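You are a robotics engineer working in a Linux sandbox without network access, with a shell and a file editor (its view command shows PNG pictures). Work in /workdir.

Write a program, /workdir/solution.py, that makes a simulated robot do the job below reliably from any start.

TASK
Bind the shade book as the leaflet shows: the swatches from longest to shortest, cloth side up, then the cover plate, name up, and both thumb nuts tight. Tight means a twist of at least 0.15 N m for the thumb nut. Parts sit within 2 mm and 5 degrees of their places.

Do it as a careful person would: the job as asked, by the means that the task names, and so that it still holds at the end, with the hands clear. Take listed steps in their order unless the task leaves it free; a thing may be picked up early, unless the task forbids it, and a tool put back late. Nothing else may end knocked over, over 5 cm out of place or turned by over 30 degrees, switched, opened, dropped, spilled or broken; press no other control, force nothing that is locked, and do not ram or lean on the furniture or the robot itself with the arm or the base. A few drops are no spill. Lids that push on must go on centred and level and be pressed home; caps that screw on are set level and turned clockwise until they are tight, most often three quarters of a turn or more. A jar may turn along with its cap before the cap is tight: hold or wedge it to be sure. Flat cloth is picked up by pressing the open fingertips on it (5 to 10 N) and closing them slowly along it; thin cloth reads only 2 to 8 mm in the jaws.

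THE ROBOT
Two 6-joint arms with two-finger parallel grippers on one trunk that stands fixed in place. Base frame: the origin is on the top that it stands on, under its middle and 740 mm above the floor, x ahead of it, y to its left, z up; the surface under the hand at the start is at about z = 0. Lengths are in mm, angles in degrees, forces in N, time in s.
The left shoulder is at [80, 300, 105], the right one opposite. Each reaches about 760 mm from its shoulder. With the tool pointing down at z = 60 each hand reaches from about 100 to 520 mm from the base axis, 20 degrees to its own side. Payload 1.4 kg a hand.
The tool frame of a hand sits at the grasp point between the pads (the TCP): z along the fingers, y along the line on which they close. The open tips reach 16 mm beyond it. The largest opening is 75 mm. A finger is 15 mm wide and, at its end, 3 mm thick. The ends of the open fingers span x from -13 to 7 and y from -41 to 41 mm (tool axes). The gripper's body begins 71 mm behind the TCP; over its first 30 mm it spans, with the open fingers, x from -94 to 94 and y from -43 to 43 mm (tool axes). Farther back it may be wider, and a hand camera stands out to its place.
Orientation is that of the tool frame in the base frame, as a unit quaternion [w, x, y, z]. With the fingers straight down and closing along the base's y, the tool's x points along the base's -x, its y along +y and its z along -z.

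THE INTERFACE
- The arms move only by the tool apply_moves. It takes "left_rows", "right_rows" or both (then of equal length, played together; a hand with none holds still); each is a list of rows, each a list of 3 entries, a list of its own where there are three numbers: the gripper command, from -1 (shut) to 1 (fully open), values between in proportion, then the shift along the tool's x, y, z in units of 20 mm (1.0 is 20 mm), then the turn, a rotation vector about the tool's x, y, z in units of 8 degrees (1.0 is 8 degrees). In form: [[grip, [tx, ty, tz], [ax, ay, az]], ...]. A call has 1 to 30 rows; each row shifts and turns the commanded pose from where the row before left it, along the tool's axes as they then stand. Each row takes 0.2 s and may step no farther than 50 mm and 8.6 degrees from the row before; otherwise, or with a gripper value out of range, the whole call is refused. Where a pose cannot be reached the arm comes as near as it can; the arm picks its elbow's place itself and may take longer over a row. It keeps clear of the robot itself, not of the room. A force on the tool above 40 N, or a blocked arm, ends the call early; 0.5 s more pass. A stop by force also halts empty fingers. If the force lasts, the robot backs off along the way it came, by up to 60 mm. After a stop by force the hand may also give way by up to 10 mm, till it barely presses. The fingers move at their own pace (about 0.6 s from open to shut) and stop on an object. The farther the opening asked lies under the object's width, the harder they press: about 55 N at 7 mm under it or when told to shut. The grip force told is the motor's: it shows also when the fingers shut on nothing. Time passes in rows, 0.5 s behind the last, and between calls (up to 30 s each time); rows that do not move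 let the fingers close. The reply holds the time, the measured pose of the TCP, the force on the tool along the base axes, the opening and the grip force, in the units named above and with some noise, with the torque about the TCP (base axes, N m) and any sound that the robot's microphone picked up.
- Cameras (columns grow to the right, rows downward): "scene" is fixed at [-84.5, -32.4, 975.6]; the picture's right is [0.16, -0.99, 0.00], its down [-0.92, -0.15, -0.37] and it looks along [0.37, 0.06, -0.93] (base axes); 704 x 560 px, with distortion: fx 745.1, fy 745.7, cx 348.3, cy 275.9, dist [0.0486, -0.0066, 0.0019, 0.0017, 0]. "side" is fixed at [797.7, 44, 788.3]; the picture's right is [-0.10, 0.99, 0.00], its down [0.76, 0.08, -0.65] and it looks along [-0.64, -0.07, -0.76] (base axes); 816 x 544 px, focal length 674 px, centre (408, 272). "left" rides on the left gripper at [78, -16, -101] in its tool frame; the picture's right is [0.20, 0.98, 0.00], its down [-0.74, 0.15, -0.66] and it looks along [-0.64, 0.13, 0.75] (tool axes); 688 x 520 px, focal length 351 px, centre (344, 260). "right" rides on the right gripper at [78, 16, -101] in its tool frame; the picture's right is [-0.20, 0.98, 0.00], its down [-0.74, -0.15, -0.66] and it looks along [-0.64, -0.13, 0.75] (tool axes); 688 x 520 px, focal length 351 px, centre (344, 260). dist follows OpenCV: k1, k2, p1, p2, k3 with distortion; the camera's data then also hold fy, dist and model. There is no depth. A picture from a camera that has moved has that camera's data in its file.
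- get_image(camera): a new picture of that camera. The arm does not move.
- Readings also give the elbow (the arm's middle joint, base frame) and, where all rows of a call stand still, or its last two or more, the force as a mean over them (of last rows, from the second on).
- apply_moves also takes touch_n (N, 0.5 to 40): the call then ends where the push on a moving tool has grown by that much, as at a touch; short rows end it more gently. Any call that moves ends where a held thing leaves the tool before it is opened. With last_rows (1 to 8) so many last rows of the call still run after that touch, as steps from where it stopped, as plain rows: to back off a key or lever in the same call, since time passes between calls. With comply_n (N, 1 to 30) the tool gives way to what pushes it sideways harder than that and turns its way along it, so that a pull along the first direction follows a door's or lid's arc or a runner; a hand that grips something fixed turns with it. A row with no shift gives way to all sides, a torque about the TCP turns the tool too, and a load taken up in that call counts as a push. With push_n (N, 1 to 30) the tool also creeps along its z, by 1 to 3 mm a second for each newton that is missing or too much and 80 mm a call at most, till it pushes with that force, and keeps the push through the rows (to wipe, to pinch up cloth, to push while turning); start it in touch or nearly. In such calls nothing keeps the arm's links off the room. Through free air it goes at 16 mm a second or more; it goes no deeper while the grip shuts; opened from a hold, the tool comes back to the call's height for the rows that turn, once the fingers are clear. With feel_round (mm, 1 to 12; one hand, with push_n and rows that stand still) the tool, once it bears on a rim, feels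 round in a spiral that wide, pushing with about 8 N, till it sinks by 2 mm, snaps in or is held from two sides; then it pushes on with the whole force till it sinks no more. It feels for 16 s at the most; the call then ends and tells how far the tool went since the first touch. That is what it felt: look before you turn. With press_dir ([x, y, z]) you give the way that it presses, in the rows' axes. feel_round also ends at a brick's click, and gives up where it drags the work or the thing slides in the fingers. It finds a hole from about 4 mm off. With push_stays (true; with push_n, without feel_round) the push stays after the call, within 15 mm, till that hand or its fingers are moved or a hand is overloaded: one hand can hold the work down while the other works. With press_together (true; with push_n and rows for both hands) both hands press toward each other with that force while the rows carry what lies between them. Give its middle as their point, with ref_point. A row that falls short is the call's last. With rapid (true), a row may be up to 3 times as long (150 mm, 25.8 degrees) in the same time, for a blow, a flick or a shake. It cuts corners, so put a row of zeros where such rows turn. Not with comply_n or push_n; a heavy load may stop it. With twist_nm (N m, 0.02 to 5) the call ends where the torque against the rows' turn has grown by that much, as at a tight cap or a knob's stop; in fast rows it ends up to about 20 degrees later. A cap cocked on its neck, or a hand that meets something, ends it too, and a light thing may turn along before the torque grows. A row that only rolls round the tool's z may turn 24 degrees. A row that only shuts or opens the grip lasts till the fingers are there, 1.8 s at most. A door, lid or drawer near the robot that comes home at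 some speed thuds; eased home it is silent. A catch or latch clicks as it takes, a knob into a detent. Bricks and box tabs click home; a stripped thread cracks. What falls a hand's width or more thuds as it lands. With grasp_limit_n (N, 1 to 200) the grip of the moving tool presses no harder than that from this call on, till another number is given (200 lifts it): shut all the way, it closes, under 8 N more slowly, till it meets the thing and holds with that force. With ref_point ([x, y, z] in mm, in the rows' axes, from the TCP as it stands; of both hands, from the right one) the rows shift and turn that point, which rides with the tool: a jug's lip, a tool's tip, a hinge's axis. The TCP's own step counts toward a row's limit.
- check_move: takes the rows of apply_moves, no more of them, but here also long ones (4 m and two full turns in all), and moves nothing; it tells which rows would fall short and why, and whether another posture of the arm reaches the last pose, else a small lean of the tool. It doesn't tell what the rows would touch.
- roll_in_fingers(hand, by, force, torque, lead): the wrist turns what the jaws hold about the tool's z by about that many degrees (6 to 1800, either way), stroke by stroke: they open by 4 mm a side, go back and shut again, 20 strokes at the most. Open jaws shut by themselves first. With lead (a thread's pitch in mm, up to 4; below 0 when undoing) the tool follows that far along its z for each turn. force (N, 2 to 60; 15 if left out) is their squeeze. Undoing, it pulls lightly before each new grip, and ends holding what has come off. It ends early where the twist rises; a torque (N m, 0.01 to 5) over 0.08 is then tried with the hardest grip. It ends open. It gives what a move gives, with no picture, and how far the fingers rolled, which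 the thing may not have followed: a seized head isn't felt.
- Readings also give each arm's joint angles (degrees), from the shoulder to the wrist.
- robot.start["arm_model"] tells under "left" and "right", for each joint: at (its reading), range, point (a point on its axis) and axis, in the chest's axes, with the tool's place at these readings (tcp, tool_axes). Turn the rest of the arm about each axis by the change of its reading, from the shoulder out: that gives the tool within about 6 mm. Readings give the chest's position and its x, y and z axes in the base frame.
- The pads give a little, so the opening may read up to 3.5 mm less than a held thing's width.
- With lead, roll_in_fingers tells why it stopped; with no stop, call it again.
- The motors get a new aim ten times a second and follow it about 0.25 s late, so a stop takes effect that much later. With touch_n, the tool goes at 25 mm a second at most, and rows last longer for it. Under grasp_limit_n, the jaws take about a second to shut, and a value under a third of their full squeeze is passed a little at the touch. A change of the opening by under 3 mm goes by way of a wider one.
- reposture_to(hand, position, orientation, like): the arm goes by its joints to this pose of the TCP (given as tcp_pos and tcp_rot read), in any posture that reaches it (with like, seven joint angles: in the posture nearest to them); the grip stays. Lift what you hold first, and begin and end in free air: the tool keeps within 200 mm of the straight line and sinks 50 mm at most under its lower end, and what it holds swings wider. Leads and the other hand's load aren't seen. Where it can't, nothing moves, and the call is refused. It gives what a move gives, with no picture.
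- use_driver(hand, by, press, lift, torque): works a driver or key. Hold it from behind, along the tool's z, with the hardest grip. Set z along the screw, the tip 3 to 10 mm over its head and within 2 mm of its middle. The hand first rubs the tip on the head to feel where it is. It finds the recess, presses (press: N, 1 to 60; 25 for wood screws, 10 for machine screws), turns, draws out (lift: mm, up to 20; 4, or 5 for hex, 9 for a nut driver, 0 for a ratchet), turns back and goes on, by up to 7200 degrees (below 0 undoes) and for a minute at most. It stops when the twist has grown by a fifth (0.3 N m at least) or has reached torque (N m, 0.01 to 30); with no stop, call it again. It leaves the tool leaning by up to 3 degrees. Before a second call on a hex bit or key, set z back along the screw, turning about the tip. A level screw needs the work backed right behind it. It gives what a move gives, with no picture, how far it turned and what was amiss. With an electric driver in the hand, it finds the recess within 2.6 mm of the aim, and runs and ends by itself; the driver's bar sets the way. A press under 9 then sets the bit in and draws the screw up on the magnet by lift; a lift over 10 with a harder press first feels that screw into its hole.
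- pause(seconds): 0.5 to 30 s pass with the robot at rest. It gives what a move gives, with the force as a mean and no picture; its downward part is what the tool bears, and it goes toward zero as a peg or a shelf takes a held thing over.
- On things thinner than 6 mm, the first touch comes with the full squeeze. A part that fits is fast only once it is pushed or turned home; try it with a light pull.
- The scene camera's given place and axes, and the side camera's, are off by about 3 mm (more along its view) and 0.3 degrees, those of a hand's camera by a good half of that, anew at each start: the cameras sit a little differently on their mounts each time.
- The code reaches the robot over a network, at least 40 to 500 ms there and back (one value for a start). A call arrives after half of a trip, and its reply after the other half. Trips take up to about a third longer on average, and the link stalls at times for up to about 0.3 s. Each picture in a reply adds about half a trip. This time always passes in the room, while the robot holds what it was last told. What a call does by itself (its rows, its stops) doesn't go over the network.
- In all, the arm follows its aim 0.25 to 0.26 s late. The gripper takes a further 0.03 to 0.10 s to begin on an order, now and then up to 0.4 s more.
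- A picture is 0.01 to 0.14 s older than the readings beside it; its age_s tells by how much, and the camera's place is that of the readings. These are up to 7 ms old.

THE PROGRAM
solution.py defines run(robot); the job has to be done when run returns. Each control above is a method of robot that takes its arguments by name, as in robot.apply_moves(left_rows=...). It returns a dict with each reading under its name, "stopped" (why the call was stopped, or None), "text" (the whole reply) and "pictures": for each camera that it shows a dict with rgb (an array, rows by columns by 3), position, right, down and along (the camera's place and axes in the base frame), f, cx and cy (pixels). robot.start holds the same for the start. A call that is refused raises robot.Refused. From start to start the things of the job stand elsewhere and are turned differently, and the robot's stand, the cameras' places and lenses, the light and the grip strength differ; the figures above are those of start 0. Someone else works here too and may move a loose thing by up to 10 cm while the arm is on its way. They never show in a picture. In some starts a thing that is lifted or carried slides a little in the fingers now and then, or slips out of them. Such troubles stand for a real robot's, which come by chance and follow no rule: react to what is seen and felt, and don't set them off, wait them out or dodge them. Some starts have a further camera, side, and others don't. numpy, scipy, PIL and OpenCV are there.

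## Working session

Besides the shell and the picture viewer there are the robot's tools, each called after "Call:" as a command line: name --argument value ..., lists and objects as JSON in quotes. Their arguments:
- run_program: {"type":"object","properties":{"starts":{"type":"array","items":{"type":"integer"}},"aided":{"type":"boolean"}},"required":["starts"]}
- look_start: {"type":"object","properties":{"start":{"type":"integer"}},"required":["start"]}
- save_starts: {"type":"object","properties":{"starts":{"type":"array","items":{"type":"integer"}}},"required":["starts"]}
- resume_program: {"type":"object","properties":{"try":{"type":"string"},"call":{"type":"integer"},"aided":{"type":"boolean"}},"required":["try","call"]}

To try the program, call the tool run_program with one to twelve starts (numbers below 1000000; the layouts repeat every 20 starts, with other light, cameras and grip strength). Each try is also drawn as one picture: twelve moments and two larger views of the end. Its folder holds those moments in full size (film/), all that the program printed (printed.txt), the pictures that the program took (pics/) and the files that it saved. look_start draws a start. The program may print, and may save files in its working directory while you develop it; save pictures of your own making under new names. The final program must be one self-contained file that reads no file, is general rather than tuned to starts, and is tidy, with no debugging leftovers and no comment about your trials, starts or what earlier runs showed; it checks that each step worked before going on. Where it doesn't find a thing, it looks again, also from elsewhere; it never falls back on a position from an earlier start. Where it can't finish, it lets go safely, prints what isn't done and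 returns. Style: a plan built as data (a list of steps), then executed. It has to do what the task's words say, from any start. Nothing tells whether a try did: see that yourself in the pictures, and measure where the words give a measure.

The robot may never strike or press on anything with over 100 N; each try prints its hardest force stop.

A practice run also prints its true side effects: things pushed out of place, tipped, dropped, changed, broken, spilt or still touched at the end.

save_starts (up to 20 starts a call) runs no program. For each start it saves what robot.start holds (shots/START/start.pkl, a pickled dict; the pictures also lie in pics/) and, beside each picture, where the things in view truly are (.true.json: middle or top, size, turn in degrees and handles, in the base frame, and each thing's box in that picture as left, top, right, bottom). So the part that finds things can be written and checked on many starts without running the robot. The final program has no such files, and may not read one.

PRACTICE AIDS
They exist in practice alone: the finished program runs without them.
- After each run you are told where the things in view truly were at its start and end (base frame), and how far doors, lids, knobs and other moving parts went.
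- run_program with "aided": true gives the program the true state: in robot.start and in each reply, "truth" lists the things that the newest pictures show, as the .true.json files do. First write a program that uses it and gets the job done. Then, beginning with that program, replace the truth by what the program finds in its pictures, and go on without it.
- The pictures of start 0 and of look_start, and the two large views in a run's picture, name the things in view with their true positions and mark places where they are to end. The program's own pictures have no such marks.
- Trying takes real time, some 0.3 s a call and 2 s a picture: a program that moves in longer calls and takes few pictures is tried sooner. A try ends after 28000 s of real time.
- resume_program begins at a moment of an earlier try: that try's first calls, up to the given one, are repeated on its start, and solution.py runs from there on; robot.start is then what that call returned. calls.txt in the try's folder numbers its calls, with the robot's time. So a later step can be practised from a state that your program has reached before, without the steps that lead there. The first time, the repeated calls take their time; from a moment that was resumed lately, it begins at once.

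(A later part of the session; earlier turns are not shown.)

```bash
cd /workdir/src; cat p4_job.py; cat p5_plates.py
```

```text
# ---------------------------------------------------------------- the scene

TABLE = (40.0, 640.0, -560.0, 560.0)
TRAVEL_HEIGHT = 98.0
NUT_PINCH = np.array([-1.5, 0.0, 10.5])  # where a nut's head sits between the pads
POSTS = {'far': HOLE_X, 'near': -HOLE_X}
ARM_BEARINGS = (30, 50, 5)  # where the arms are parked for one look of the scene camera after another
SEARCH_POINTS = [(x, side * y) for side in (-1, 1) for x, y in (
    (120, 400), (260, 480), (450, 420), (290, 290), (130, 190), (150, 30), (320, 110), (470, 160))]


@functools.cache
def hand_outline(opening):
    """Points on the hand, in the tool's frame, and the room that each should keep."""
    points = []
    for z in (14.7, 11, 7, 2, -4, -10, -20, -30, -40, -52):
        thickness, far = np.interp(-z, (-14.7, 8, 52), (2.7, 7, 36)), -6.3 - 0.82 * (14.7 - z)
        points += [(x, side * (opening / 2 + y), z) for x in np.linspace(far, 5.5, 5) for y in (0, thickness) for side in (-1, 1)]
    points += [(x, y, z) for x, z in ((-94, -71), (-45, -71), (10, -71), (94, -88)) for y in (-43, 0, 43)]
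    points = np.array(points)
    return points, np.interp(-points[:, 2], (-14.7, -11, 0, 60), (0, 1.2, 3, 9))


def lean_for(hold):
    """The lean at which the hand holds its load upright."""
    return float(np.degrees(np.arctan2(-hold[0, 2], -hold[2, 2])))


class Scene:
    """What is known of the things on the table, and the looks that keep it up to date."""

    def __init__(self, robot):
        self.robot = robot
        self.arms = [Arm(robot, side, robot.start) for side in ('right', 'left')]
        self.board, self.back, self.posts = Board(), Back(), Posts()
        self.plates = {name: Plate(name) for name in LENGTH}
        self.fixtures = Body('table and trunk', [], [], [[-300, -900, -50, 900, 900, 0], [-45, -45, 0, 45, 45, 900]])
        self.leaflet = Body('leaflet', [], [], [[0, -245, 0, 20, 245, 320]])
        self.known, self.stack, self.mounted = [], [], {}
        self.scene_fix = np.eye(4)

    def forget(self, thing):
        self.known = [body for body in self.known if body is not thing]
        self.mounted = {post: nut for post, nut in self.mounted.items() if nut is not thing}
        thing.landmark = False

    def others(self, thing):
        return [body for body in (*self.known, self.fixtures, self.leaflet) if body is not thing]

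    def hand_room(self, tool, opening, but, shifts=np.zeros((1, 3))):
        """How far the hand, shifted by each of the shifts, is from everything but one thing, beyond its margins."""
        (points, margins), others = hand_outline(opening), self.others(but)
        points = carry(tool, points)
        free, reach = room(points, others) - margins, np.linalg.norm(shifts, axis=1).max()
        near = free <= free.min() + 2 * reach
        return (room((points[near] + shifts[:, None]).reshape(-1, 3), others).reshape(len(shifts), -1) - margins[near]).min(1).squeeze()

    def clear_for(self, arm):
        for other in self.arms:
            if other is not arm and other.parked != ARM_BEARINGS[0]:
                other.park(ARM_BEARINGS[0])

    def picture(self, camera):
        return View(self.robot.get_image(camera=camera)['pictures'][camera])

    def overview(self, bearing=ARM_BEARINGS[0]):
        """The scene camera's picture, with the arms out of the way."""
        for arm in self.arms:
            if arm.parked != bearing:
                arm.park(bearing)
        view = self.picture('scene')
        view.T = self.scene_fix @ view.T
        return view

    def close_views(self, point, distance):
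        """Looks at a point with a hand's camera, from one side after another; yields the pictures."""
        for arm in sorted(self.arms, key=lambda a: np.linalg.norm(point[:2] - a.chain.foot)):
            for turn in (0, -55, 55):
                for back, lean in itertools.product((distance, 70), (15, 0, 30, -15, -30, 42)):
                    tool = backed(pose(hand_axes(bearing_of(point[:2] - arm.chain.foot) + turn, lean), point), back)
                    if arm.suits(tool, OPEN, SELF_ROOM) and self.hand_room(tool, OPEN, None) > 10:
                        self.clear_for(arm)
                        arm.opening = OPEN
                        arm.travel(tool, TRAVEL_HEIGHT)
                        yield self.look(arm)
                        break

    def searching(self):
        """Yields picture after picture to find something in: the scene camera's first, then the hands' from all round."""
        for bearing in ARM_BEARINGS:
            yield self.overview(bearing)
        if 'side' in self.robot.start['pictures']:
            yield self.picture('side')
        for x, y in SEARCH_POINTS:
            yield from itertools.islice(self.close_views(np.array([x, y, 0.0]), 170), 1)

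    def lay_out(self, T):
        self.board.T = T
        self.back.T = self.posts.T = self.board.cradle()
        self.leaflet.T = T @ pose(rot([0, np.radians(28), 0]), (172, 0, -BOARD_TOP))
        for plate in self.plates.values():
            plate.T = self.board.risers(plate)

    def survey(self):
        """Finds the board, and which plates lie on their risers."""
        view, plates = self.overview(), list(self.plates.values())
        best, found = 0.45, None
        for T in candidates(view, self.back, TABLE, BOARD_TOP + BACK_THICKNESS, range(-88, 90, 4)):
            self.lay_out(T @ pose(t=(-CRADLE, 0, -BACK_THICKNESS)))
            things = (self.board, *plates)
            for reaches in ((10, 7, 4), (4, 3, 2)):
                share = Fit(view, things, things, {things: spread((6, 6, 4, 0.3, 0.3, 2))}, reaches).share()
            if share > best:
                best, found = share, self.board.T
        if found is None:
            raise Trouble('the board is not in sight')
        self.lay_out(level(*found[:2, 3], BOARD_TOP, yaw_of(found)))
        self.scene_fix = self.board.T @ inv(found) @ self.scene_fix
        view.T = self.board.T @ inv(found) @ view.T
        self.known = [self.board, self.back, self.posts, *plates]
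        note('survey', best, self.board.T[:3, 3], yaw_of(self.board.T))
        self.review(view)

    def review(self, view, but=None):
        """Checks in the scene camera's picture that the waiting plates still lie where they did."""
        for plate in self.plates.values():
            if plate in self.known and plate not in self.stack and plate is not but:
                before = plate.T
                fit = Fit(view, self.known, [plate], {plate: spread((3, 3, 0.1, 0.1, 0.1, 2))}, (6, 4, 2))
                if fit.sought.get(plate, 0) < 40 or (fit.share() > 0.55 and np.abs(fit.step * [1, 1, 0, 0, 0, 80]).max() < 1.3):
                    plate.T = before
                    continue
                note('review', plate.name, fit.share(), fit.step)
                plate.landmark = False
                if fit.share() < 0.55:
                    self.forget(plate)
                    self.spot(view, plate)

    def fit_plate(self, view, plate, guesses, doubt, reaches):
        """Fits a plate that may lie anyhow on top of the rest, from each of the guesses; gives the best fit."""
        best = None
        for plate.T in guesses:
            Fit(view, [], [plate], {plate: doubt}, reaches)
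            fit = Fit(view, [], [plate], {plate: doubt}, (4, 3, 2))
            if plate.T[2, 2] > 0 and (best is None or fit.total() > best[0].total()):
                best = fit, plate.T
        fit, plate.T = best or (fit, plate.T)
        return fit

    def spot(self, view, plate):
        """Searches the scene camera's whole picture for a plate, and lets it come to rest on what lies below."""
        guesses = [pose(t=unit(view.eye - T[:3, 3]) * rise) @ plate.tipped(T, roll, 0)
                   for T in candidates(view, plate, TABLE, 28, range(0, 360, 6), count=4)
                   for rise, roll in ((0, 0), (25, 0), (8, -25), (8, 25), (8, -50), (8, 50))]
        if not guesses or self.fit_plate(view, plate, guesses, spread((5, 5, 6, 10, 10, 5)), (7, 5, 3)).total() < 0.4 * len(plate.edges):
            return False
        ray, under = unit(plate.T[:3, 3] - view.eye), plate.underside()
        below = [body for body in self.others(plate) if body is not self.posts]
        shift = next((s for s in range(-40, 40) if room(under + s * ray, below).min() < 0), 0)
        plate.T, plate.landmark = pose(t=shift * ray) @ plate.T, False
        self.known.append(plate)
        note('spot', plate.name, plate.T[:3, 3], np.degrees(rotvec(plate.T[:3, :3])), shift)
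        return True

    def calibrate(self, arm, view):
        """Finds where the hand's camera sits from where it shows the fingertips."""
        tips, best = Fingertips(arm.gap), 0.55
        for offset in [(0, 0, 0), (0, 2.5, 0), (0, -2.5, 0), (2, 0, 2), (-2, 0, -2)]:
            tips.T = arm.reading @ pose(t=offset)
            share = Fit(view, [], [tips], {tips: spread((3, 3, 3, 0.01, 0.01, 0.01))}, (12, 8, 5, 3, 2)).share()
            if share > best:
                best, arm.camera, arm.calibrated = share, inv(tips.T) @ view.T, share > 0.75

    def look(self, arm):
        """Takes a picture with the hand's camera and finds from it where the hand and its load truly are."""
        view = self.picture(arm.side)
        arm.reading = view.T @ inv(arm.nominal_camera)
        if not arm.calibrated and arm.gap > 60:
            self.calibrate(arm, view)
        doubt = arm.drift.arrive(arm.joints)
        view.T, view.pivot = arm.tool() @ arm.camera, arm.tool()[:3, 3]
        view.cover_gripper(arm.tool(), arm.gap)
        if arm.load:
            self.see_load(arm, view)
        guess, scenery = view.T, [body for body in self.known if body.landmark]
        fit = Fit(view, self.known, scenery, {view: doubt}, (8, 5, 3, 2))
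        if not arm.located or (fit.share() < 0.45 and sum(fit.sought.values()) > 150):
            view.T = guess
            aim_by_colour(view, scenery)
            Fit(view, self.known, scenery, {view: spread((6, 6, 6, 3, 3, 3))}, (12, 8, 5))
            step, view.T = motion(guess, view.T, view.pivot), guess
            wider = Fit(view, self.known, scenery, {view: doubt}, (5, 3, 2), step)
            if wider.total() > max(90, fit.total()):
                fit = wider
        view.sure = fit.share() > 0.45 and fit.total() > (20 if arm.located else 90)
        view.fit = fit
        if view.sure:
            arm.drift.learn(fit.step, np.linalg.inv(fit.information))
            arm.located = True
        view.T = arm.tool() @ arm.camera
        if arm.load:
            arm.load.T = arm.held()
        return view

    def see_load(self, arm, view):
        """Finds how the load lies in the fingers."""
        load, tool = arm.load, arm.tool()
        close = (0.4, 0.3, 0.4, 0.5, 1, 0.5) if isinstance(load, Nut) else (3, 1, 3, 3, 4, 2)
        trials = [(close, 0, 0)] + [((3, 1, 3, 3, 6, 2), dx, turn) for dx in (0, -7, 7) for turn in (0, -10, 10, -22, 22)]
        best, found = 0.0, None
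        for sigmas, dx, turn in trials:
            load.T = moved(tool @ arm.hold, np.r_[tool[:3, 0] * dx, tool[:3, 1] * np.radians(turn)], carry(tool, NUT_PINCH))
            share = Fit(view, [], [load], {load: spread(sigmas, tool[:3, :3])}, (12, 8, 5, 3, 2)).share()
            if share > best:
                best, found = share, load.T
            if best > 0.75:
                break
        view.held = best
        if best < 0.45:
            raise Trouble(f'the {load.name} is not seen in the fingers')
        load.T, arm.hold = found, inv(tool) @ found

    def refit_book(self, view):
        """The back has some play in its cradle: finds where it lies now."""
        book = (self.back, self.posts, *self.stack, *self.mounted.values())
        Fit(view, self.known, [body for body in self.known if body.landmark],
            {view: spread((0.5, 0.5, 0.5, 0.1, 0.1, 0.1)), book: spread((0.7, 0.7, 0.01, 0.01, 0.01, 0.25))}, (4, 3, 2))
        note('book', (inv(self.board.cradle()) @ self.back.T)[:3, 3], yaw_of(self.back.T) - yaw_of(self.board.T))

    def align(self, arm, goal, span):
        """Hovers with the load over the goal, so that lowering it takes it there."""
        for _ in range(6):
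            view = self.look(arm)
            error, height = arm.miss(goal, span), arm.held()[2, 3] - goal[2, 3]
            off = np.hypot(*error[:2]) + abs(error[2])
            note('hover', error, height, np.degrees(rotvec(arm.held()[:3, :3])))
            if not view.sure:
                raise Trouble('the board is not seen from over the posts')
            if off > 5 or tilt_of(arm.lowered(height) @ arm.held()) > 3 or height < 4:
                arm.settle(inv(arm.lowered(15)) @ goal @ inv(arm.hold))
            elif arm.trim(goal, span) and off < 1.2:
                return

    def thread(self, arm, meet, span, sunk):
        """Slips the load over the posts, whose tips it reaches at the pose `meet`, by more than `sunk`."""
        arm.travel(raised(meet, 16) @ inv(arm.hold), TRAVEL_HEIGHT + 4)
        for _ in range(3):
            self.align(arm, meet, span)
            arm.lower(arm.held()[2, 3] - meet[2, 3] + 11)
            for width in (0.8, 1.6, 2.6, None):
                note('in', (inv(meet) @ arm.held())[:3, 3], np.degrees(rotvec(arm.held()[:3, :3])))
                if arm.held()[2, 3] < meet[2, 3] - sunk:
                    return
                if width:
                    arm.scrub(width)
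            arm.settle(raised(meet, 16) @ inv(arm.hold))
        raise Trouble(f'the {arm.load.name} does not go on')


# ---------------------------------------------------------------- the plates

def plate_hold(plate, x, aside, lean, under):
    """The tool's pose on a plate, with the fingertips reaching so far under its underside."""
    tip = FINGER_END * np.cos(np.radians(lean)) + 5.8 * abs(np.sin(np.radians(lean)))
    return pose(hand_axes(0, lean), (x, aside, tip - plate.thickness - under))


class PlateWork:
    """Takes a plate from wherever it lies and slips it on the posts."""

    def __init__(self, scene):
        self.scene, self.misses = scene, {}

    def seat(self, plate):
        """Where the plate belongs."""
        return raised(self.scene.back.T, sum(p.thickness for p in self.scene.stack) + plate.thickness)

    def find(self, plate):
        scene = self.scene
        for i, view in enumerate(scene.searching()):
            if scene.spot(view, plate):
                if i < len(ARM_BEARINGS):
                    scene.review(view, but=plate)
                if self.inspect(plate, view.eye):
                    return
                scene.forget(plate)
        raise Trouble(f'the {plate.name} plate is not in sight')

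    def inspect(self, plate, eye):
        """Looks closely at a plate that a camera at `eye` has spotted, to tell its height and tilt."""
        point = carry(plate.T, [plate.middle / 2 - 15, 0, 0])
        guesses = [pose(t=unit(point - eye) * shift) @ plate.tipped(plate.T, roll, 0)
                   for shift in (0, -9, 9, -20) for roll in (0, -18, 18, -36, 36)]
        for view in itertools.islice(self.scene.close_views(point, 80), 3):
            fit = self.scene.fit_plate(view, plate, guesses, spread((5, 5, 5, 8, 8, 4)), (14, 10, 6))
            note('inspect', fit.share(), fit.total(), plate.T[:3, 3], np.degrees(rotvec(plate.T[:3, :3])))
            if fit.share() > 0.62:
                return True
            plate.T = guesses[0]
        return False

    def grasp(self, plate):
        """The best way to take the plate: the arm, the tool's pose on it, the opening, and whether it can go straight on."""
        scene, spots = self.scene, {-8.0, 14.0, *np.arange(-32.0, plate.tail + 10, -22)}
        tried = self.misses.get(plate, [])
        options = [(abs(lean - 14) + 0.2 * abs(x + 8) + 0.5 * (OPEN - opening) + abs(aside)
                    + 25 * sum(abs(x - t[0]) < 15 for t in tried) + 15 * sum(abs(lean - t[1]) < 8 for t in tried)
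                    - 0.02 * arm.sign * (plate.T[1, 3] - scene.back.T[1, 3]), arm, x, lean, opening, aside)
                   for arm in scene.arms for x in spots for lean in (-20, -10, 0, 7, *range(14, 37, 3))
                   for opening, aside in ((OPEN, 0), (66, 0), (66, -2.5), (66, 2.5))]

        @functools.cache
        def depth(x, lean):
            return next((under for under in (3.5, 2, 1, 0, -1, -2) if
                         scene.hand_room(plate.T @ plate_hold(plate, x, 0, lean, under), plate.width + 1, plate) > 0), None)

        @functools.cache
        def reached(arm, x, lean, at_posts):
            hold = plate_hold(plate, x, 0, lean, 3.5)
            poses = (self.seat(plate), raised(scene.back.T, 60)) if at_posts else (plate.T, raised(plate.T, 45))
            return all(q is not None and q[2] > np.radians(48) and arm.self_room(q, OPEN) > 8 for q in (arm.solve(T @ hold) for T in poses))

        best = (np.inf,)
        for cost, arm, x, lean, opening, aside in sorted(options, key=lambda o: o[0]):
            if cost > best[0]:
                break
            under = depth(x, lean)
            if under is None or not reached(arm, x, lean, False):
                continue
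            cramped = max(0.0, 0.5 * (under > 3) - scene.hand_room(plate.T @ plate_hold(plate, x, aside, lean, under), opening + 2, plate))
            direct = x > -40 and under > 1.5 and reached(arm, x, lean, True)
            cost += 12 * cramped + max(0, 2 - under) * (10 + 0.5 * abs(lean)) + 60 * (not direct)
            if cramped < 6 and cost < best[0]:
                best = (cost, arm, x, lean, plate_hold(plate, x, aside, lean, min(3.5, under + 2)), opening, direct, under, cramped)
        if len(best) == 1:
            return None
        note('grasp', best[0], best[1].side, best[2:4], best[4][1, 3], best[5:])
        return best[1:7]

    def pick(self, plate):
        scene = self.scene
        grasp = self.grasp(plate)
        if grasp is None:
            scene.forget(plate)
            raise Trouble(f'no hand can get at the {plate.name} plate')
        arm, x, lean, hold, opening, direct = grasp
        scene.clear_for(arm)
        arm.opening = opening
        arm.travel(plate.T @ raised(hold, 26 if arm.located else 55), TRAVEL_HEIGHT)
        for _ in range(3):
            view = scene.look(arm)
            doubt = spread((3, 3, 1.5, 1, 1, 2) if plate.landmark else (3, 3, 3, 3, 2, 2))
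            if Fit(view, scene.known, [plate], {plate: doubt}, (8, 5, 3, 2)).share() < 0.5:
                scene.forget(plate)
                raise Trouble(f'the {plate.name} plate is not where it was')
            off = (inv(plate.T) @ arm.tool() - hold)[:3, 3]
            if np.hypot(*off[:2]) < 5 and off[2] < 36:
                break
            arm.settle(plate.T @ raised(hold, 26))
        plate.landmark = False
        arm.descend(plate.T @ hold)
        if not direct:
            arm.set_opening(plate.width + 5)
            arm.sink_to((plate.T @ hold)[2, 3])
        arm.hold = inv(arm.tool()) @ plate.T
        note('closing', inv(arm.hold)[:3, 3] - hold[:3, 3])
        if carry(inv(arm.hold), [(x, 0, FINGER_END) for x in (-6, 6)])[:, 2].min() < -0.5:
            arm.set_opening(0)
        if arm.opening or not arm.spans(plate):
            self.misses.setdefault(plate, []).append((x, lean))
            scene.forget(plate)
            raise Trouble(f'the fingers missed the {plate.name} plate')
        arm.load, arm.hold[1, 3] = plate, arm.hold[1, 3] - (arm.hold @ [x, 0, 0, 1])[1]
        if not direct:
            self.misses.setdefault(plate, []).append((x, lean))
        return arm, direct

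    def put_back(self, arm):
        """Lays the held plate on its own risers, from where it can be taken afresh."""
        scene, plate = self.scene, arm.load
        home = scene.board.risers(plate)
        arm.glide(raised(arm.tool(), max(0.0, TRAVEL_HEIGHT - arm.tool()[2, 3])), 12)
        scene.look(arm)
        height = arm.tool()[2, 3] + max(0.0, 68 - plate.underside()[:, 2].min())
        arm.travel(raised(home, 24) @ inv(arm.hold), height)
        scene.look(arm)
        arm.descend(home @ inv(arm.hold))
        note('put back', (inv(home) @ arm.held())[:3, 3], np.degrees(rotvec(arm.held()[:3, :3])))
        plate.T = level(*arm.held()[:2, 3], home[2, 3], yaw_of(arm.held()))
        self.misses.pop(plate, None)
        arm.let_go(30)

    def in_place(self, plate):
        off = (inv(self.seat(plate)) @ plate.T)[:3, 3]
        return np.hypot(*off[:2]) < 3 and off[2] < 2.5 and abs(yaw_of(inv(self.seat(plate)) @ plate.T)) < 3

    def slip_on(self, arm):
        scene, plate = self.scene, arm.load
        scene.thread(arm, raised(scene.back.T, POST_HEIGHT + plate.thickness - 1), HOLE_X, 4)
        low = raised(self.seat(plate), 3) @ inv(arm.hold)
        arm.glide(low, 5)
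        arm.sink_to(low[2, 3] + 2)
        note('down', (inv(self.seat(plate)) @ arm.held())[:3, 3], np.degrees(rotvec(arm.held()[:3, :3])))
        arm.let_go(TRAVEL_HEIGHT - arm.tool()[2, 3])
        plate.T = self.seat(plate)
        view = scene.look(arm)
        share = Fit(view, scene.known, [plate], {plate: spread((3, 3, 3, 2, 2, 2))}, (8, 5, 3, 2)).share()
        note('placed', share, (inv(self.seat(plate)) @ plate.T)[:3, 3], np.degrees(rotvec(plate.T[:3, :3])))
        if share < 0.5 or not self.in_place(plate):
            scene.forget(plate)
            raise Trouble(f'the {plate.name} plate does not lie in its place')
        return view

    def bind(self, name):
        scene, plate, view = self.scene, self.scene.plates[name], None
        if plate not in scene.known:
            self.find(plate)
        for _ in range(4):
            if self.in_place(plate):
                plate.T, plate.landmark = self.seat(plate), True
                scene.stack.append(plate)
                return scene.refit_book(view) if view else None
            arm, direct = self.pick(plate)
            view = self.slip_on(arm) if direct else self.put_back(arm)
        raise Trouble(f'no hand reaches both the {plate.name} plate and the posts')
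```

```bash
cd /workdir/src; cat p6_nuts.py; cat p7_plan.py
```

```text
# ---------------------------------------------------------------- the nuts

TIGHT = 0.25  # N m beyond the arm's friction, which leaves a margin over the 0.15 that are asked for
BEARING, SEATED, JAMMED = 0.08, 0.35, 0.65  # N m: the nut meets the cover; a long stroke is broken off; a short one is
TWIST_PER_DEGREE = 0.005  # how fast the twist grows once a nut bears on the cover
STROKE, SHORT_STROKE = 120.0, 30.0
NUT_OPENING = 42.0
LEANS = (-44.0, 48.0)  # how far the hand can lean either way with its fingertips on the board
PINCHES = np.array([(x, 0, z) for x in np.arange(-9.5, 7, 2) for z in np.arange(8.5, 17, 2)])


def pinching(point, heading, lean):
    R = hand_axes(heading, lean)
    return pose(R, point - R @ NUT_PINCH)


def bite(pinches, axis):
    """How far within the pads' outline a nut's rim lies, at each of these places between them."""
    x, _, z = (pinches + np.array([-4.5, -2, 0, 2, 4.5])[:, None, None] * axis).T
    return np.sort(np.min([FINGER_END - z, 5.5 - x, 0.77 * (x + 6.3 + 0.82 * (FINGER_END - z))], 0))[:, -2]


class NutWork:
    """Takes a nut from wherever it lies, stands it upright if need be, and screws it on a post."""

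    def __init__(self, scene):
        self.scene = scene

    def tip(self, post):
        return carry(self.scene.back.T, [POSTS[post], 0, POST_HEIGHT])

    def loose(self):
        return [body for body in self.scene.known if isinstance(body, Nut) and body not in self.scene.mounted.values()]

    def rays(self, view):
        """The rays to those brass patches that may be loose nuts, with the places that they point at and their sizes."""
        scene, found = self.scene, []
        yellow = scene.plates['yellow']
        strip = carry(yellow.T, list(itertools.product((yellow.tail - 3, yellow.tail + 25), (-31, 31), (-3, 1))))
        for ray, area in brass_blobs(view, strip):
            points = on_ray(view.eye, ray, np.arange(66.0, 8, -1)[:, None])
            point = points[(room(points - UP * NUT_BOTTOM, [scene.fixtures, scene.board, scene.back, *scene.stack]) < 0.5).argmax()]
            size = area * (np.linalg.norm(point - view.eye) / view.f[0]) ** 2
            if (90 < size < 1400 and TABLE[0] < point[0] < TABLE[1] and TABLE[2] < point[1] < TABLE[3]
                    and not hidden(point[None], view.eye, [scene.leaflet])[0]
                    and all(np.linalg.norm(np.cross(self.tip(post) - view.eye, ray)) > (17 if post in scene.mounted else 8 * (size < 250))
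                            for post in POSTS)):
                found.append((ray, point, size))
        return found

    def made_out(self, view, nut):
        """Fits the nut in a close picture; tells whether it is there."""
        before = nut.T
        for ray, _, _ in sorted(self.rays(view), key=lambda r: np.linalg.norm(r[1] - before[:3, 3]))[:2]:
            share = fit_nut(view, nut, ray, [body for body in self.scene.others(nut) if not isinstance(body, Nut)])
            note('nut', share, nut.T[:3, 3], tilt_of(nut.T), bearing_of(nut.T[:3, 2]))
            if share > 0.55:
                for twin in self.loose():
                    if twin is not nut and np.linalg.norm((twin.T - nut.T)[:3, 3]) < 14:
                        self.scene.forget(twin)
                return True
        nut.T = before
        return False

    def find(self):
        """Gives a loose nut that has been made out from close by."""
        scene = self.scene
        for view in scene.searching():
            for nut in self.loose():
                scene.forget(nut)
            for _, point, size in sorted(self.rays(view), key=lambda f: abs(f[2] - 480))[:3]:
                note('nut spot', point, size)
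                scene.known.append(Nut())
                scene.known[-1].T = level(*point)
            for nut in self.loose():
                if any(self.made_out(close, nut) for close in itertools.islice(scene.close_views(nut.T[:3, 3], 70), 2)):
                    return nut
                scene.forget(nut)
        raise Trouble('no loose nut is in sight')

    def see(self, arm, nut):
        if not self.made_out(self.scene.look(arm), nut) and not any(
                self.made_out(close, nut) for close in itertools.islice(self.scene.close_views(nut.T[:3, 3], 70), 1)):
            self.scene.forget(nut)
            raise Trouble('the nut is not where it was')

    def sweeps(self, post):
        """For each arm and lean that can turn a nut on this post: the headings at which a stroke starts and ends."""
        point, found = self.tip(post) + UP * 14, {}
        for arm in self.scene.arms:
            bearing = bearing_of(point[:2] - arm.chain.foot)
            for lean in (15, 20, 25, 30):
                ends = []
                for sign in (1, -1):
                    q, end = None, 0
                    for turn in range(0, int(STROKE / 2) + 11, 10):
                        q = arm.solve(pinching(point, bearing + sign * turn, lean), q)
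                        if q is None or q[2] < np.radians(45):
                            break
                        end = min(turn, STROKE / 2)
                    ends.append(bearing + sign * end)
                if ends[0] - ends[1] >= 0.8 * STROKE:
                    found[arm, lean] = ends
        if not found:
            raise Trouble(f'no hand reaches the {post} post')
        note('sweeps', post, [(a.side, l, round(e[0] - e[1])) for (a, l), e in found.items()])
        return found

    def attitudes(self, nut, sweeps):
        """The hands' attitudes that put the pads on the nut's rim, with their costs: regrips cost the most."""
        point, axis, tilt = nut.T[:3, 3], nut.T[:3, 2], tilt_of(nut.T)
        for arm in self.scene.arms:
            bearing, distance = bearing_of(point[:2] - arm.chain.foot), np.linalg.norm(point[:2] - arm.chain.foot)
            for heading in bearing_of(axis) * (tilt % 175 > 5) + np.arange(0, 360, 15) if distance < 600 else ():
                turn = abs((heading - bearing + 180) % 360 - 180)
                for bank, lean in itertools.product((0, -12, 12, -24, 24), (-40, -32, -22, -10, 5, 15, 20, 25, 30, 38, 45)):
                    R = rot(UP * np.radians(heading)) @ rot([np.radians(bank), 0, 0]) @ hand_axes(0, lean)
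                    skew, upright = abs(90 - angle(R[:, 1], axis)), lean_for(inv(pose(R)) @ nut.T)
                    left = abs(upright - np.clip(upright, *LEANS))
                    regrips = 0 if tilt < 12 and (arm, lean) in sweeps else 1 + (left > 26) + (left > 101)
                    if skew < 26 and turn < 140:
                        yield (100 * regrips + 1.5 * (left - 45 * (regrips - 1)) * (0 < regrips < 3) + 1.5 * skew + 0.5 * abs(bank)
                               + 0.1 * turn + 0.3 * abs(lean - 10) + 0.3 * max(0.0, distance - 430), arm, R)

    def hover(self, arm, nut, tool, opening):
        """The pose from which the hand comes down to the nut most freely, or None."""
        options = []
        for slant in (0, 15, -15, 30, -30, 45, -45, 60, -60):
            way = rot(tool[:3, 1] * np.radians(slant)) @ -tool[:3, 2]
            if way[2] > 0.65:
                free = self.scene.hand_room(tool, opening + 2, nut, np.outer((6, 12, 20), way)).min()
                options.append((min(free, 6) - 0.01 * abs(slant), pose(t=32 * way) @ tool))
        options = [T for free, T in sorted(options, key=lambda o: -o[0]) if free > 0]
        return next((T for need in (SELF_ROOM, 5) for T in options if arm.suits(T, opening, need)), None)

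    def pinches(self, arm, nut, R):
        """For each opening, the best pose in the attitude R that has the nut between the pads, with its cost."""
        tool = pose(R, nut.T[:3, 3] - R @ NUT_PINCH)
        depth = bite(PINCHES, R.T @ nut.T[:3, 2])
        shifts, depth = (NUT_PINCH - PINCHES[depth > 1.5]) @ R.T, depth[depth > 1.5]
        cost = 6 * np.maximum(0, 5.5 - depth) + np.linalg.norm(shifts, axis=1) + sum(
            25 + 40 * (np.linalg.norm(rotvec(R @ missed.T)) < 0.4) for by, missed in nut.misses if by is arm)
        q = arm.chain.solve(tool)
        for opening in (NUT_OPENING, 35.0) if q is not None else ():
            own = arm.self_room(q, opening, shifts)
            if own.max() > -4:
                free, aside = self.scene.hand_room(tool, opening + 2, nut, np.vstack([shifts, shifts + 3 * UP])).reshape(2, -1)
                total = np.where((own > -4) & (free > 0), cost + 2 * (NUT_OPENING - opening) + 5 * np.maximum(0, 2 - free)
                                 + 5 * np.maximum(0, 5 - aside) + 10 * np.maximum(0, SELF_ROOM - own), np.inf)
                if total.min() < np.inf:
                    yield total.min(), pose(t=shifts[total.argmin()]) @ tool, opening

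    def grasp(self, nut, sweeps):
        """The best way to take the nut: the arm, the tool's pose, the pose to come from, and the opening."""
        queue = sorted((cost, i, 0.0, arm, R) for i, (cost, arm, R) in enumerate(self.attitudes(nut, sweeps)))
        refused = []
        while queue:
            cost, i, opening, arm, tool = heapq.heappop(queue)
            if refused.count(arm) > 15:
                continue
            if not opening:
                for more, T, opening in self.pinches(arm, nut, tool):
                    heapq.heappush(queue, (cost + more, i, opening, arm, T))
            elif arm.suits(tool, opening, -6):
                hover = self.hover(arm, nut, tool, opening)
                if hover is None:
                    continue
                self.scene.clear_for(arm)
                arm.opening = opening
                with contextlib.suppress(Trouble):
                    if arm.reaches(arm.way_to(hover, TRAVEL_HEIGHT) + [arm.joints_for(T) for T in (tool, raised(tool, -7))]):
                        note('grasp', cost, arm.side, tool[:3, 3], 'lean', lean_for(inv(tool)), 'heading', heading_of(tool), 'bank', 90 - angle(tool[:3, 1], UP), 'pinch', carry(inv(tool), nut.T[:3, 3]), opening, 'own', arm.self_room(arm.joints_for(tool)), 'free', self.scene.hand_room(tool, opening + 2, nut), 'hover', (inv(tool) @ hover)[:3, 3])
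                        return arm, tool, hover, opening
                    refused.append(arm)
        raise Trouble('no hand can get at the nut')

    def pick(self, nut, sweeps):
        scene = self.scene
        for _ in range(5):
            arm, tool, hover, opening = self.grasp(nut, sweeps)
            planned, step = nut.T, motion(arm.tool(), hover, hover[:3, 3])
            arm.travel(hover, TRAVEL_HEIGHT * (np.linalg.norm(step * [1, 1, 0, 90, 90, 90]) > 30))
            hover = arm.tool()
            self.see(arm, nut)
            if (angle(planned[:3, 2], nut.T[:3, 2]) < 12 and np.linalg.norm((nut.T - planned)[:3, 3]) < 5
                    and np.linalg.norm((arm.tool() - hover)[:3, 3]) < 15):
                break
        else:
            raise Trouble('the nut cannot be made out for sure')
        tool[:3, 3] += (nut.T - planned)[:3, 3]
        arm.descend(tool)
        hold = inv(arm.tool()) @ nut.T
        note('closing', hold[:3, 3] - carry(inv(tool), nut.T[:3, 3]))
        if bite(hold[None, :3, 3], hold[:3, 2])[0] > 0.5:
            arm.set_opening(0)
        if arm.opening or not arm.spans(nut):
            nut.misses.append((arm, tool[:3, :3]))
            arm.opening = opening
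            arm.glide(hover, 12)
            self.see(arm, nut)
            return None
        arm.load, arm.hold = nut, pose(hand_axes(0, lean_for(hold)).T, hold[:3, 3] * [1, 0, 1])
        arm.glide(raised(arm.tool(), 14), 7)
        scene.look(arm)
        return arm

    def berth(self, arm):
        """The tool's pose that sets the held nut down on the board as upright as can be, where it can be taken again."""
        scene, nut, upright = self.scene, arm.load, lean_for(arm.hold)
        spots = carry(scene.board.T, [(x, y, 0) for x in range(-120, 121, 20) for y in range(-280, 281, 20)])
        ring = np.array([(r * np.cos(a), r * np.sin(a), 6) for a in np.arange(16) * np.pi / 8 for r in (17, 34)])
        spots = sorted((p for p in spots if room(p + ring, scene.others(nut)).min() > 4),
                       key=lambda p: max(np.linalg.norm(p[:2] - a.chain.foot) for a in scene.arms)
                       + abs(np.linalg.norm(p[:2] - arm.chain.foot) - 280) + 0.3 * abs(p[0] - scene.board.T[0, 3]))
        for lean, spot, turn in itertools.product(np.clip(upright, *LEANS) * np.array([1, 0.92, 0.8, 0.5]), spots, (0, -45, 45, -85, 85)):
            heading = bearing_of(spot[:2] - arm.chain.foot) + turn
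            tool = pose(hand_axes(heading, lean))
            tool[:3, 3] = spot + UP * Nut.rest(tilt_of(tool @ arm.hold)) - (tool @ arm.hold)[:3, 3]
            poses = [tool] + [pinching(spot + UP * NUT_RADIUS, heading, -35 * np.sign(lean))] * int(abs(upright - lean) > 45)
            if (all(scene.hand_room(raised(T, 3), NUT_OPENING + 2, nut) > 0 for T in poses)
                    and all(arm.suits(raised(T, dz), NUT_OPENING, SELF_ROOM) for T in poses for dz in (0, 25))):
                return tool
        raise Trouble('there is no free spot for the nut')

    def put_back(self, arm):
        scene, nut, tool = self.scene, arm.load, self.berth(arm)
        arm.travel(raised(tool, 22), TRAVEL_HEIGHT)
        scene.look(arm)
        tool[2, 3] += BOARD_TOP + Nut.rest(tilt_of(tool @ arm.hold)) - (tool @ arm.hold)[2, 3]
        arm.descend(raised(tool, -1))
        note('set down', arm.held()[:3, 3], tilt_of(arm.held()))
        nut.T, nut.misses = arm.held(), []
        arm.let_go(32)
        self.see(arm, nut)

    def fetch(self, nut, sweeps):
        """Gives the arm that ends holding the nut upright, in a way that suits the post."""
        for _ in range(8):
            arm = self.pick(nut, sweeps)
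            if arm:
                if (any(arm is a and abs(lean - lean_for(arm.hold)) < 6 for a, lean in sweeps)
                        and bite(arm.hold[None, :3, 3], arm.hold[:3, 2])[0] > 3):
                    return arm
                self.put_back(arm)
        raise Trouble('the nut does not come to stand upright')

    def start(self, arm, post):
        """Sets the held nut on the post and gives it its first turn."""
        tip = self.tip(post)
        heading = bearing_of(tip[:2] - arm.chain.foot)
        arm.hold = pose(hand_axes(0, lean_for(arm.hold)).T, arm.hold[:3, 3])
        self.scene.thread(arm, level(*tip + UP * (NUT_BOTTOM - 1), heading), 0, 1.5)
        self.scene.mounted[post], arm.load = arm.load, None
        arm.swivel(tip + UP * 1, arm.hold[:3, 3], lean_for(arm.hold), heading_of(arm.tool()), heading - 45, 0)
        note('started', arm.held()[:3, 3] - tip)
        arm.let_go(28)

    def height(self, arm, post):
        """Looks how far the nut on the post stands over the cover; None where the picture does not tell."""
        scene, nut, view = self.scene, self.scene.mounted[post], self.scene.look(arm)
        scene.refit_book(view)
        seat, trials = carry(scene.stack[-1].T, [POSTS[post], 0, NUT_BOTTOM]), []
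        for dz in (0, 4.5, 10):
            nut.T = level(*seat + UP * dz)
            share = Fit(view, scene.known, [nut], {nut: spread((0.6, 0.6, 3, 1, 1, 1))}, (8, 5, 3, 2)).share()
            trials.append((share, nut.T))
        share, T = max(trials, key=lambda t: t[0])
        note('on post', share, T[:3, 3] - seat, tilt_of(T))
        nut.T = level(*seat + UP * 2)
        return T[2, 3] - seat[2] if share > 0.45 else None

    def tighten(self, post, sweeps):
        """Turns the nut down, stroke by stroke, until the wrist feels it tight."""
        scene, nut = self.scene, self.scene.mounted[post]
        (arm, lean), (start, end) = max(sweeps.items(), key=lambda s: s[1][0] - s[1][1] - s[0][1]
                                        - 0.05 * np.linalg.norm(self.tip(post)[:2] - s[0][0].chain.foot) + 10 * (not s[0][0].parked))
        scene.clear_for(arm)
        arm.opening = NUT_OPENING
        arm.travel(raised(pinching(self.tip(post), start, lean), 30), TRAVEL_HEIGHT)
        self.height(arm, post)
        point, bias = self.tip(post) + UP * 2, np.zeros(3)
        arm.descend(pinching(point, start, lean))
        for _ in range(32):
            before, turn, limit = nut.twist, start - end, SEATED
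            if before > BEARING:
                turn, limit = SHORT_STROKE + max(0.0, TIGHT - before) / TWIST_PER_DEGREE, JAMMED
            try:
                arm.swivel(point + bias * [0.5, 0.5, 1], NUT_PINCH, lean, start, start - turn, 0, slack=np.inf, twist_nm=limit)
                nut.twist = arm.torque[2] - np.median(nut.torques)
                nut.torques.append(arm.torque[2])
            except Stopped as stop:
                if 'torque' not in str(stop):
                    raise
                nut.twist = limit
            if not arm.spans(nut):
                scene.forget(nut)
                raise Trouble(f'the fingers find no nut on the {post} post')
            nut.turned += start - heading_of(arm.tool())
            note('stroke', nut.turned, nut.twist, arm.torque, arm.gap, carry(arm.tool(), NUT_PINCH) - point, bias, np.degrees(arm.command - arm.joints))
            if nut.twist > TIGHT and before > TIGHT / 2:
                arm.let_go(30)
                height = self.height(arm, post)
                if nut.turned < 1700 and (height is None or height > 2):
                    raise Trouble(f'the {post} nut is stuck above the cover')
                return
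            arm.swivel(point + bias, NUT_PINCH, lean, heading_of(arm.tool()), start, NUT_OPENING)
            bias -= 0.5 * np.clip(carry(arm.tool(), NUT_PINCH) - point, -4, 4)
        raise Trouble(f'the {post} nut does not get tight')

    def fasten(self, post):
        scene, sweeps = self.scene, self.sweeps(post)
        while post not in scene.mounted:
            nut = self.find()
            under = [p for p in POSTS if p not in scene.mounted and np.linalg.norm((nut.T[:3, 3] - self.tip(p))[:2]) < 9]
            if under and tilt_of(nut.T) < 15:
                scene.mounted[under[0]] = nut
            else:
                self.start(self.fetch(nut, sweeps), post)
        self.tighten(post, sweeps)


# ---------------------------------------------------------------- the plan

PLAN = [('survey',), *(('bind', name) for name in LENGTH), ('fasten', 'far'), ('fasten', 'near'), ('retighten', 'far')]
ATTEMPTS = 8


class Job:
    def __init__(self, robot):
        self.scene = Scene(robot)
        self.plates, self.nuts = PlateWork(self.scene), NutWork(self.scene)
        self.actions = {'survey': self.scene.survey, 'bind': self.plates.bind, 'fasten': self.nuts.fasten,
                        'retighten': self.nuts.fasten}
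        self.mishaps = (Trouble, robot.Refused, np.linalg.LinAlgError)

    def attempt(self, action, *what):
        """Tells whether the step got done; after each mishap it starts afresh."""
        for _ in range(ATTEMPTS):
            try:
                self.actions[action](*what)
                return True
            except self.mishaps as mishap:
                print(action, *what, '-', mishap)
                note('TROUBLE', action, what, mishap)
                self.stand_clear()
        return False

    def stand_clear(self):
        """Puts down what the hands hold and takes them out of the way."""
        for arm in self.scene.arms:
            for step in (self.put_back, self.put_back, self.let_go, Arm.park):
                try:
                    if not arm.parked:
                        step(arm)
                except self.mishaps as mishap:
                    print('clearing the', arm.side, 'hand -', mishap)
                    note('TROUBLE clearing', mishap)

    def put_back(self, arm):
        if arm.load and arm.spans(arm.load):
            (self.nuts if isinstance(arm.load, Nut) else self.plates).put_back(arm)

    def let_go(self, arm):
        load, arm.load = arm.load, None
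        if load:
            self.scene.forget(load)
            if arm.spans(load):
                here = arm.tool() @ arm.hold
                arm.glide(raised(arm.tool(), floor_under(here[:3, 3], self.scene.known) + 12 - here[2, 3]), 6)
        if arm.opening < arm.gap - 5:
            arm.let_go(20)


def run(robot):
    job = Job(robot)
    for i, step in enumerate(PLAN):
        if not job.attempt(*step):
            print('Not done:', '; '.join(' '.join(step) for step in PLAN[i:]))
            break
        checkpoint(job, step)
    else:
        print('The book is bound and both nuts are tight.')
    job.stand_clear()
```

```bash
cd /workdir/src; cat dbg.py; cat ../dev/d1.py; cat ../dev/ed.py; cat ../dev/off.py; cat ../dev/x3.py; cat ../dev/lg.py; cat ../dev/r1.py; cat ../dev/x1.py
```

```text
# ---- dev only
import pickle as _pk, traceback as _tb, time as _time
np.set_printoptions(precision=2, suppress=True, linewidth=200)
_LOG=[]; _OUT=open('out.txt','w'); _N=[0]; _LAST={}; _MOVES=[]
def note(*a):
    print(f'[{_N[0]}|p{len(_LOG)-1}|{_LAST.get("r",{}).get("t",0):.0f}s]',*[round(float(x),2) if isinstance(x,float) else x for x in a],file=_OUT,flush=True)
class _Spy:
    def __init__(s,r): s.r=r; s.Refused=r.Refused; s.start=r.start
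    def __getattr__(s,n):
        f=getattr(s.r,n)
        def g(**k):
            o=f(**k); _N[0]+=1
            if n=='get_image':
                p=dict(o['pictures'][k['camera']],rgb=None); _LOG.append(dict(tag=str(_N[0]),cam=k['camera'],pic=p,truth=o.get('truth'),r=_LAST.get('r')))
            elif 'left_tcp_pos' in o:
                _LAST['r']={a:b for a,b in o.items() if a not in('pictures','text','truth')}
                _MOVES.append((_N[0],n,k,_LAST['r']))
                if o.get('stopped'): note('STOP',n,o['stopped'])
                extra=[l for l in o['text'].split('\n') if not l.startswith(('left','right','chest','t:','stopped','truth'))]
                if extra: note('TEXT',extra)
            elif 'short' in o.get('text',''): note('CHECK',o['text'][-150:])
            return o
        return g
_look=Scene.look
def _look2(self,arm,*a,**k):
    _cur=len(_LOG)
    try: v=_look(self,arm,*a,**k)
    finally:
        if len(_LOG)>_cur: _LOG[-1].update(T=arm.tool()@arm.camera,bodies=[(b.name,b.T.copy()) for b in self.known],tool=arm.tool(),load=arm.load.name if arm.load else None,hold=arm.hold.copy(),camera=arm.camera,gap=arm.gap)
    f=v.fit; sd=np.sqrt(np.diag(np.linalg.inv(f.information)))[:3]
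    note('  look',arm.side[0],'' if v.sure else 'UNSURE',arm.tool()[:3,3].round(1),'d',f.step[:3].round(1),np.degrees(f.step[3:]).round(1),'sd',sd.round(2),' '.join(f'{b.name[:3]}{f.matched[b]:.0f}/{n}' for b,n in f.sought.items() if n>8),
         *(['held',v.held,inv(arm.hold)[:3,3].round(1) if not isinstance(arm.load,Nut) else arm.hold[:3,3].round(1),round(lean_for(arm.hold),1),'gap',arm.gap] if arm.load else []))
    return v
Scene.look=_look2
def _bodies(sc): return [sc.board,sc.back,sc.posts,sc.leaflet,*sc.plates.values()]
def checkpoint(job,label=''):
    sc=job.scene
    nuts=list({id(b):b for b in [*sc.known,*[a.load for a in sc.arms]] if isinstance(b,Nut)}.values())
    B=_bodies(sc)+nuts; ix=lambda b:None if b is None else [id(x) for x in B].index(id(b))
    st=dict(_START[0]); st['pictures']={c:dict(p,rgb=np.zeros((2,2,3))) for c,p in st['pictures'].items()}
    _pk.dump(dict(start=st,T=[{k:v for k,v in vars(b).items() if k in('T','landmark','turned','twist','torques')} for b in B],known=[ix(b) for b in sc.known],stack=[ix(b) for b in sc.stack],mounted={k:ix(b) for k,b in sc.mounted.items()},fix=sc.scene_fix,n=_N[0],
        arms=[({k:v for k,v in vars(a).items() if k not in('robot','chain','drift','load')},{k:v for k,v in vars(a.drift).items() if k!='chain'},ix(a.load)) for a in sc.arms]),open(f'state_{_N[0]}.pkl','wb'))
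    note('CHECKPOINT',_N[0],label)
def restore(robot,path):
    S=_pk.load(open(path,'rb')); robot.start=_START[0]=S['start']; job=Job(robot); sc=job.scene; B=_bodies(sc); B+=[Nut() for _ in S['T'][len(B):]]; _N[0]=S['n']
    for b,T in zip(B,S['T']): vars(b).update(T)
    sc.known,sc.stack=([B[i] for i in S[k]] for k in('known','stack')); sc.mounted={k:B[i] for k,i in S['mounted'].items()}; sc.scene_fix=S['fix']
    for a,(v,d,l) in zip(sc.arms,S['arms']): vars(a).update(v); vars(a.drift).update(d); a.load=None if l is None else B[l]
    return job
_sc=Job.stand_clear
def _sc2(self): _sc(self); checkpoint(self,'clear')
Job.stand_clear=_sc2
_ov=Scene.overview
def _ov2(self,*a):
    v=_ov(self,*a); _LOG[-1].update(T=v.T.copy(),bodies=[(b.name,b.T.copy()) for b in self.known]); return v
Scene.overview=_ov2
_run=run; _START=[None]
def run(robot):
    t=_time.time(); _START[0]=robot.start
    try: _run(_Spy(robot))
    except Exception: _tb.print_exc(file=_OUT); print('CRASH',_tb.format_exc()[-200:])
    note('real',_time.time()-t,'cpu',_time.process_time())
    _pk.dump((_MOVES,_LOG),open('log.pkl','wb'))


_thread=Scene.thread; _DROPPED=set(); _RNG=[None]
def _thread2(self,arm,meet,span,sunk):
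    if isinstance(arm.load,Plate) and arm.load.name not in _DROPPED:
        _DROPPED.add(arm.load.name); r=_RNG[0]
        T=raised(meet,16)@inv(arm.hold); way=arm.way_to(T,TRAVEL_HEIGHT+4)
        if r.random()<0.15:
            arm.settle(T,way); way=[arm.command]; k=1
        else: k=int(r.integers(2,len(way)+1))
        path=(way+[way[-1]]*3)[:k+2]
        rows=arm.rows(path); 
        for row in rows[-3:]: row[0]=0.75
        for i in range(0,len(rows),30):
            rep=arm.robot.apply_moves(**{arm.side+'_rows':rows[i:i+30]}); arm.read(rep)
            if rep['stopped']: break
        arm.command=arm.joints if rep['stopped'] else path[-1]
        note('DROP',arm.load.name,k,len(way),arm.tool()[:3,3])
        load,arm.load=arm.load,None
        arm.set_opening(0); arm.load=load
        if arm.spans(load): return _thread(self,arm,meet,span,sunk)
        raise Trouble('dropped on purpose')
    return _thread(self,arm,meet,span,sunk)
Scene.thread=_thread2
def run(robot):
    _RNG[0]=np.random.default_rng(int(abs(robot.start['right_tcp_pos'][2]*1000+robot.start['left_tcp_pos'][0]*10)))
    job=Job(robot); fails=0
    for step in PLAN[:9]:
        if not job.attempt(*step):
            print('FAILED',step); note('FAILED',step); fails+=1
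            if fails>1: break
        checkpoint(job,step)
    job.stand_clear(); job.scene.overview()
def sub(f,a,b,n=1):
    s=open(f).read(); assert s.count(a)>=1,(f,a); assert n!=1 or s.count(a)==1,(f,a,s.count(a)); open(f,'w').write(s.replace(a,b))
def between(f,a,b,new):
    s=open(f).read(); assert s.count(a)==1,(f,a,s.count(a)); i=s.index(a); j=s.index(b,i) if b else len(s); open(f,'w').write(s[:i]+new+s[j:])
from lg import *
exec(''.join(open(f).read() for f in sorted(glob.glob('/workdir/src/p[0-9]_*.py'))))
def note(*a): print(*[round(float(x),2) if isinstance(x,float) else x for x in a])
def overlay(v,bodies,used,k=1):
    im=cv2.resize(v.rgb.astype(np.uint8),None,fx=k,fy=k,interpolation=cv2.INTER_CUBIC)
    for b in used:
        E=visible_edges(v,b,bodies)
        if len(E):
            U,N,W=find_edges(v,b,E,3); u=v.project(carry(b.T,E[:,:3])); r=np.abs(((u-U)*N).sum(1))
            for p,w,rr in zip(u,W,r): cv2.circle(im,tuple(((p+.5)*k-.5).round().astype(int).tolist()),1,(0,255,0) if w>.2 and rr<1.1 else (255,0,0),-1)
    return im
from lg import *
import re
for run in sorted(glob.glob('../runs/'+sys.argv[1]+'_*')):
    run=os.path.basename(run); L=load(run); out=[l for l in open(f'../runs/{run}/out.txt') if 'CHECK ' not in l]
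    print(run)
    for i,l in enumerate(out):
        if ' DROP ' in l:
            name=l.split()[2]; p=int(re.match(r'\[\d+\|p(-?\d+)',l).group(1))+1
            t=[t for t in L[p]['truth'] if t['name'].startswith(name)]
            j=next((j for j in range(i,len(out)) if 'CHECKPOINT' in out[j] and 'bind' in out[j]),len(out))
            tr=sum('TROUBLE' in x for x in out[i:j])-1; pb=sum('put back' in x for x in out[i:j])
            print('  ',name,'p',p,l.split(name)[1].strip(),'->',[(t['centre'],t['yaw'],t.get('tilt')) for t in t],'troubles',tr,'putback',pb,'FAILED' if any('FAILED' in x for x in out[i:j]) else '')
import pickle,json,time,sys,glob,os
import cv2, numpy as np
from view import mont
np.set_printoptions(precision=2,suppress=True,linewidth=220)
def load(run):
    d=f'/workdir/runs/{run}'; _,L=pickle.load(open(d+'/log.pkl','rb'))
    F=sorted(f for f in glob.glob(d+'/pics/*.png'))
    for l in L: l['file']=None
    F=sorted((f for f in F if not os.path.basename(f).startswith('000')),key=lambda f:int(os.path.basename(f).split('_')[0]))
    F=F[len(F)-len(L):] if len(F)>len(L) else F
    for l,f in zip(L,F):
        assert l['cam'] in os.path.basename(f),(l['tag'],f); l['file']=f
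    return L
def img(l): return cv2.imread(l['file'])[...,::-1].copy()
def pic(l): return dict(l['pic'],rgb=img(l))
if __name__=='__main__':
    L=load(sys.argv[1]); idx=eval(sys.argv[2]); cols=int(sys.argv[3]); sc=float(sys.argv[4]) if len(sys.argv)>4 else 1
    crop=eval(sys.argv[5]) if len(sys.argv)>5 else (0,9999,0,9999)
    ims=[]
    for i in idx:
        im=img(L[i])[crop[0]:crop[1],crop[2]:crop[3]].copy(); cv2.putText(im,f"p{i}",(2,12),0,.45,(255,0,255),1); ims.append(im)
    mont(ims,cols,'/workdir/pics/v.png',sc)

RESUME={}
def run(robot):
    import glob,pickle
    path=open('/workdir/dev/resume.txt').read().split()[0]
    job=restore(robot,path); sc=job.scene
    for a in sc.arms: a.read(robot.r.start)
    for i,step in enumerate(PLAN[1:]):
        if step[0]=='bind' and sc.plates[step[1]] in sc.stack: continue
        if step[0]=='fasten' and step[1] in sc.mounted and sc.mounted[step[1]].twist>=TIGHT: continue
        if not job.attempt(*step): print('Not done',step); break
        checkpoint(job,step)
    job.stand_clear()
from off import *
exec(open('../src/dbg.py').read().split('_look=Scene.look')[0].split('_LOG=[]')[0])
S=pickle.load(open('../runs/018_start80/state_225.pkl','rb'))
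class R: Refused=KeyError; start=S['start']
a=Arm(R,'right',S['start']); v,d,l=S['arms'][0]; vars(a).update(v); vars(a.drift).update(d)
print(np.degrees(a.chain.limits).T, np.degrees(a.joints))
T=a.chain.forward(a.joints)[0]
q=a.joints
for dz in range(0,70,10):
    for out in (0,10,20,40):
        s=a.chain.solve(pose(t=out*unit([*(T[:2,3]-a.chain.foot),0]))@raised(T,dz),q,True)
        print(dz,out,None if s is None else (np.degrees(s),a.self_room(s)))
w=a.way_to(pose(hand_axes(-30,10),(340,-450,140)),105)
for q in w: T=a.chain.forward(q)[0]; print(np.degrees(q),T[:3,3],round(lean_for(inv(T))),a.self_room(q).round())
```

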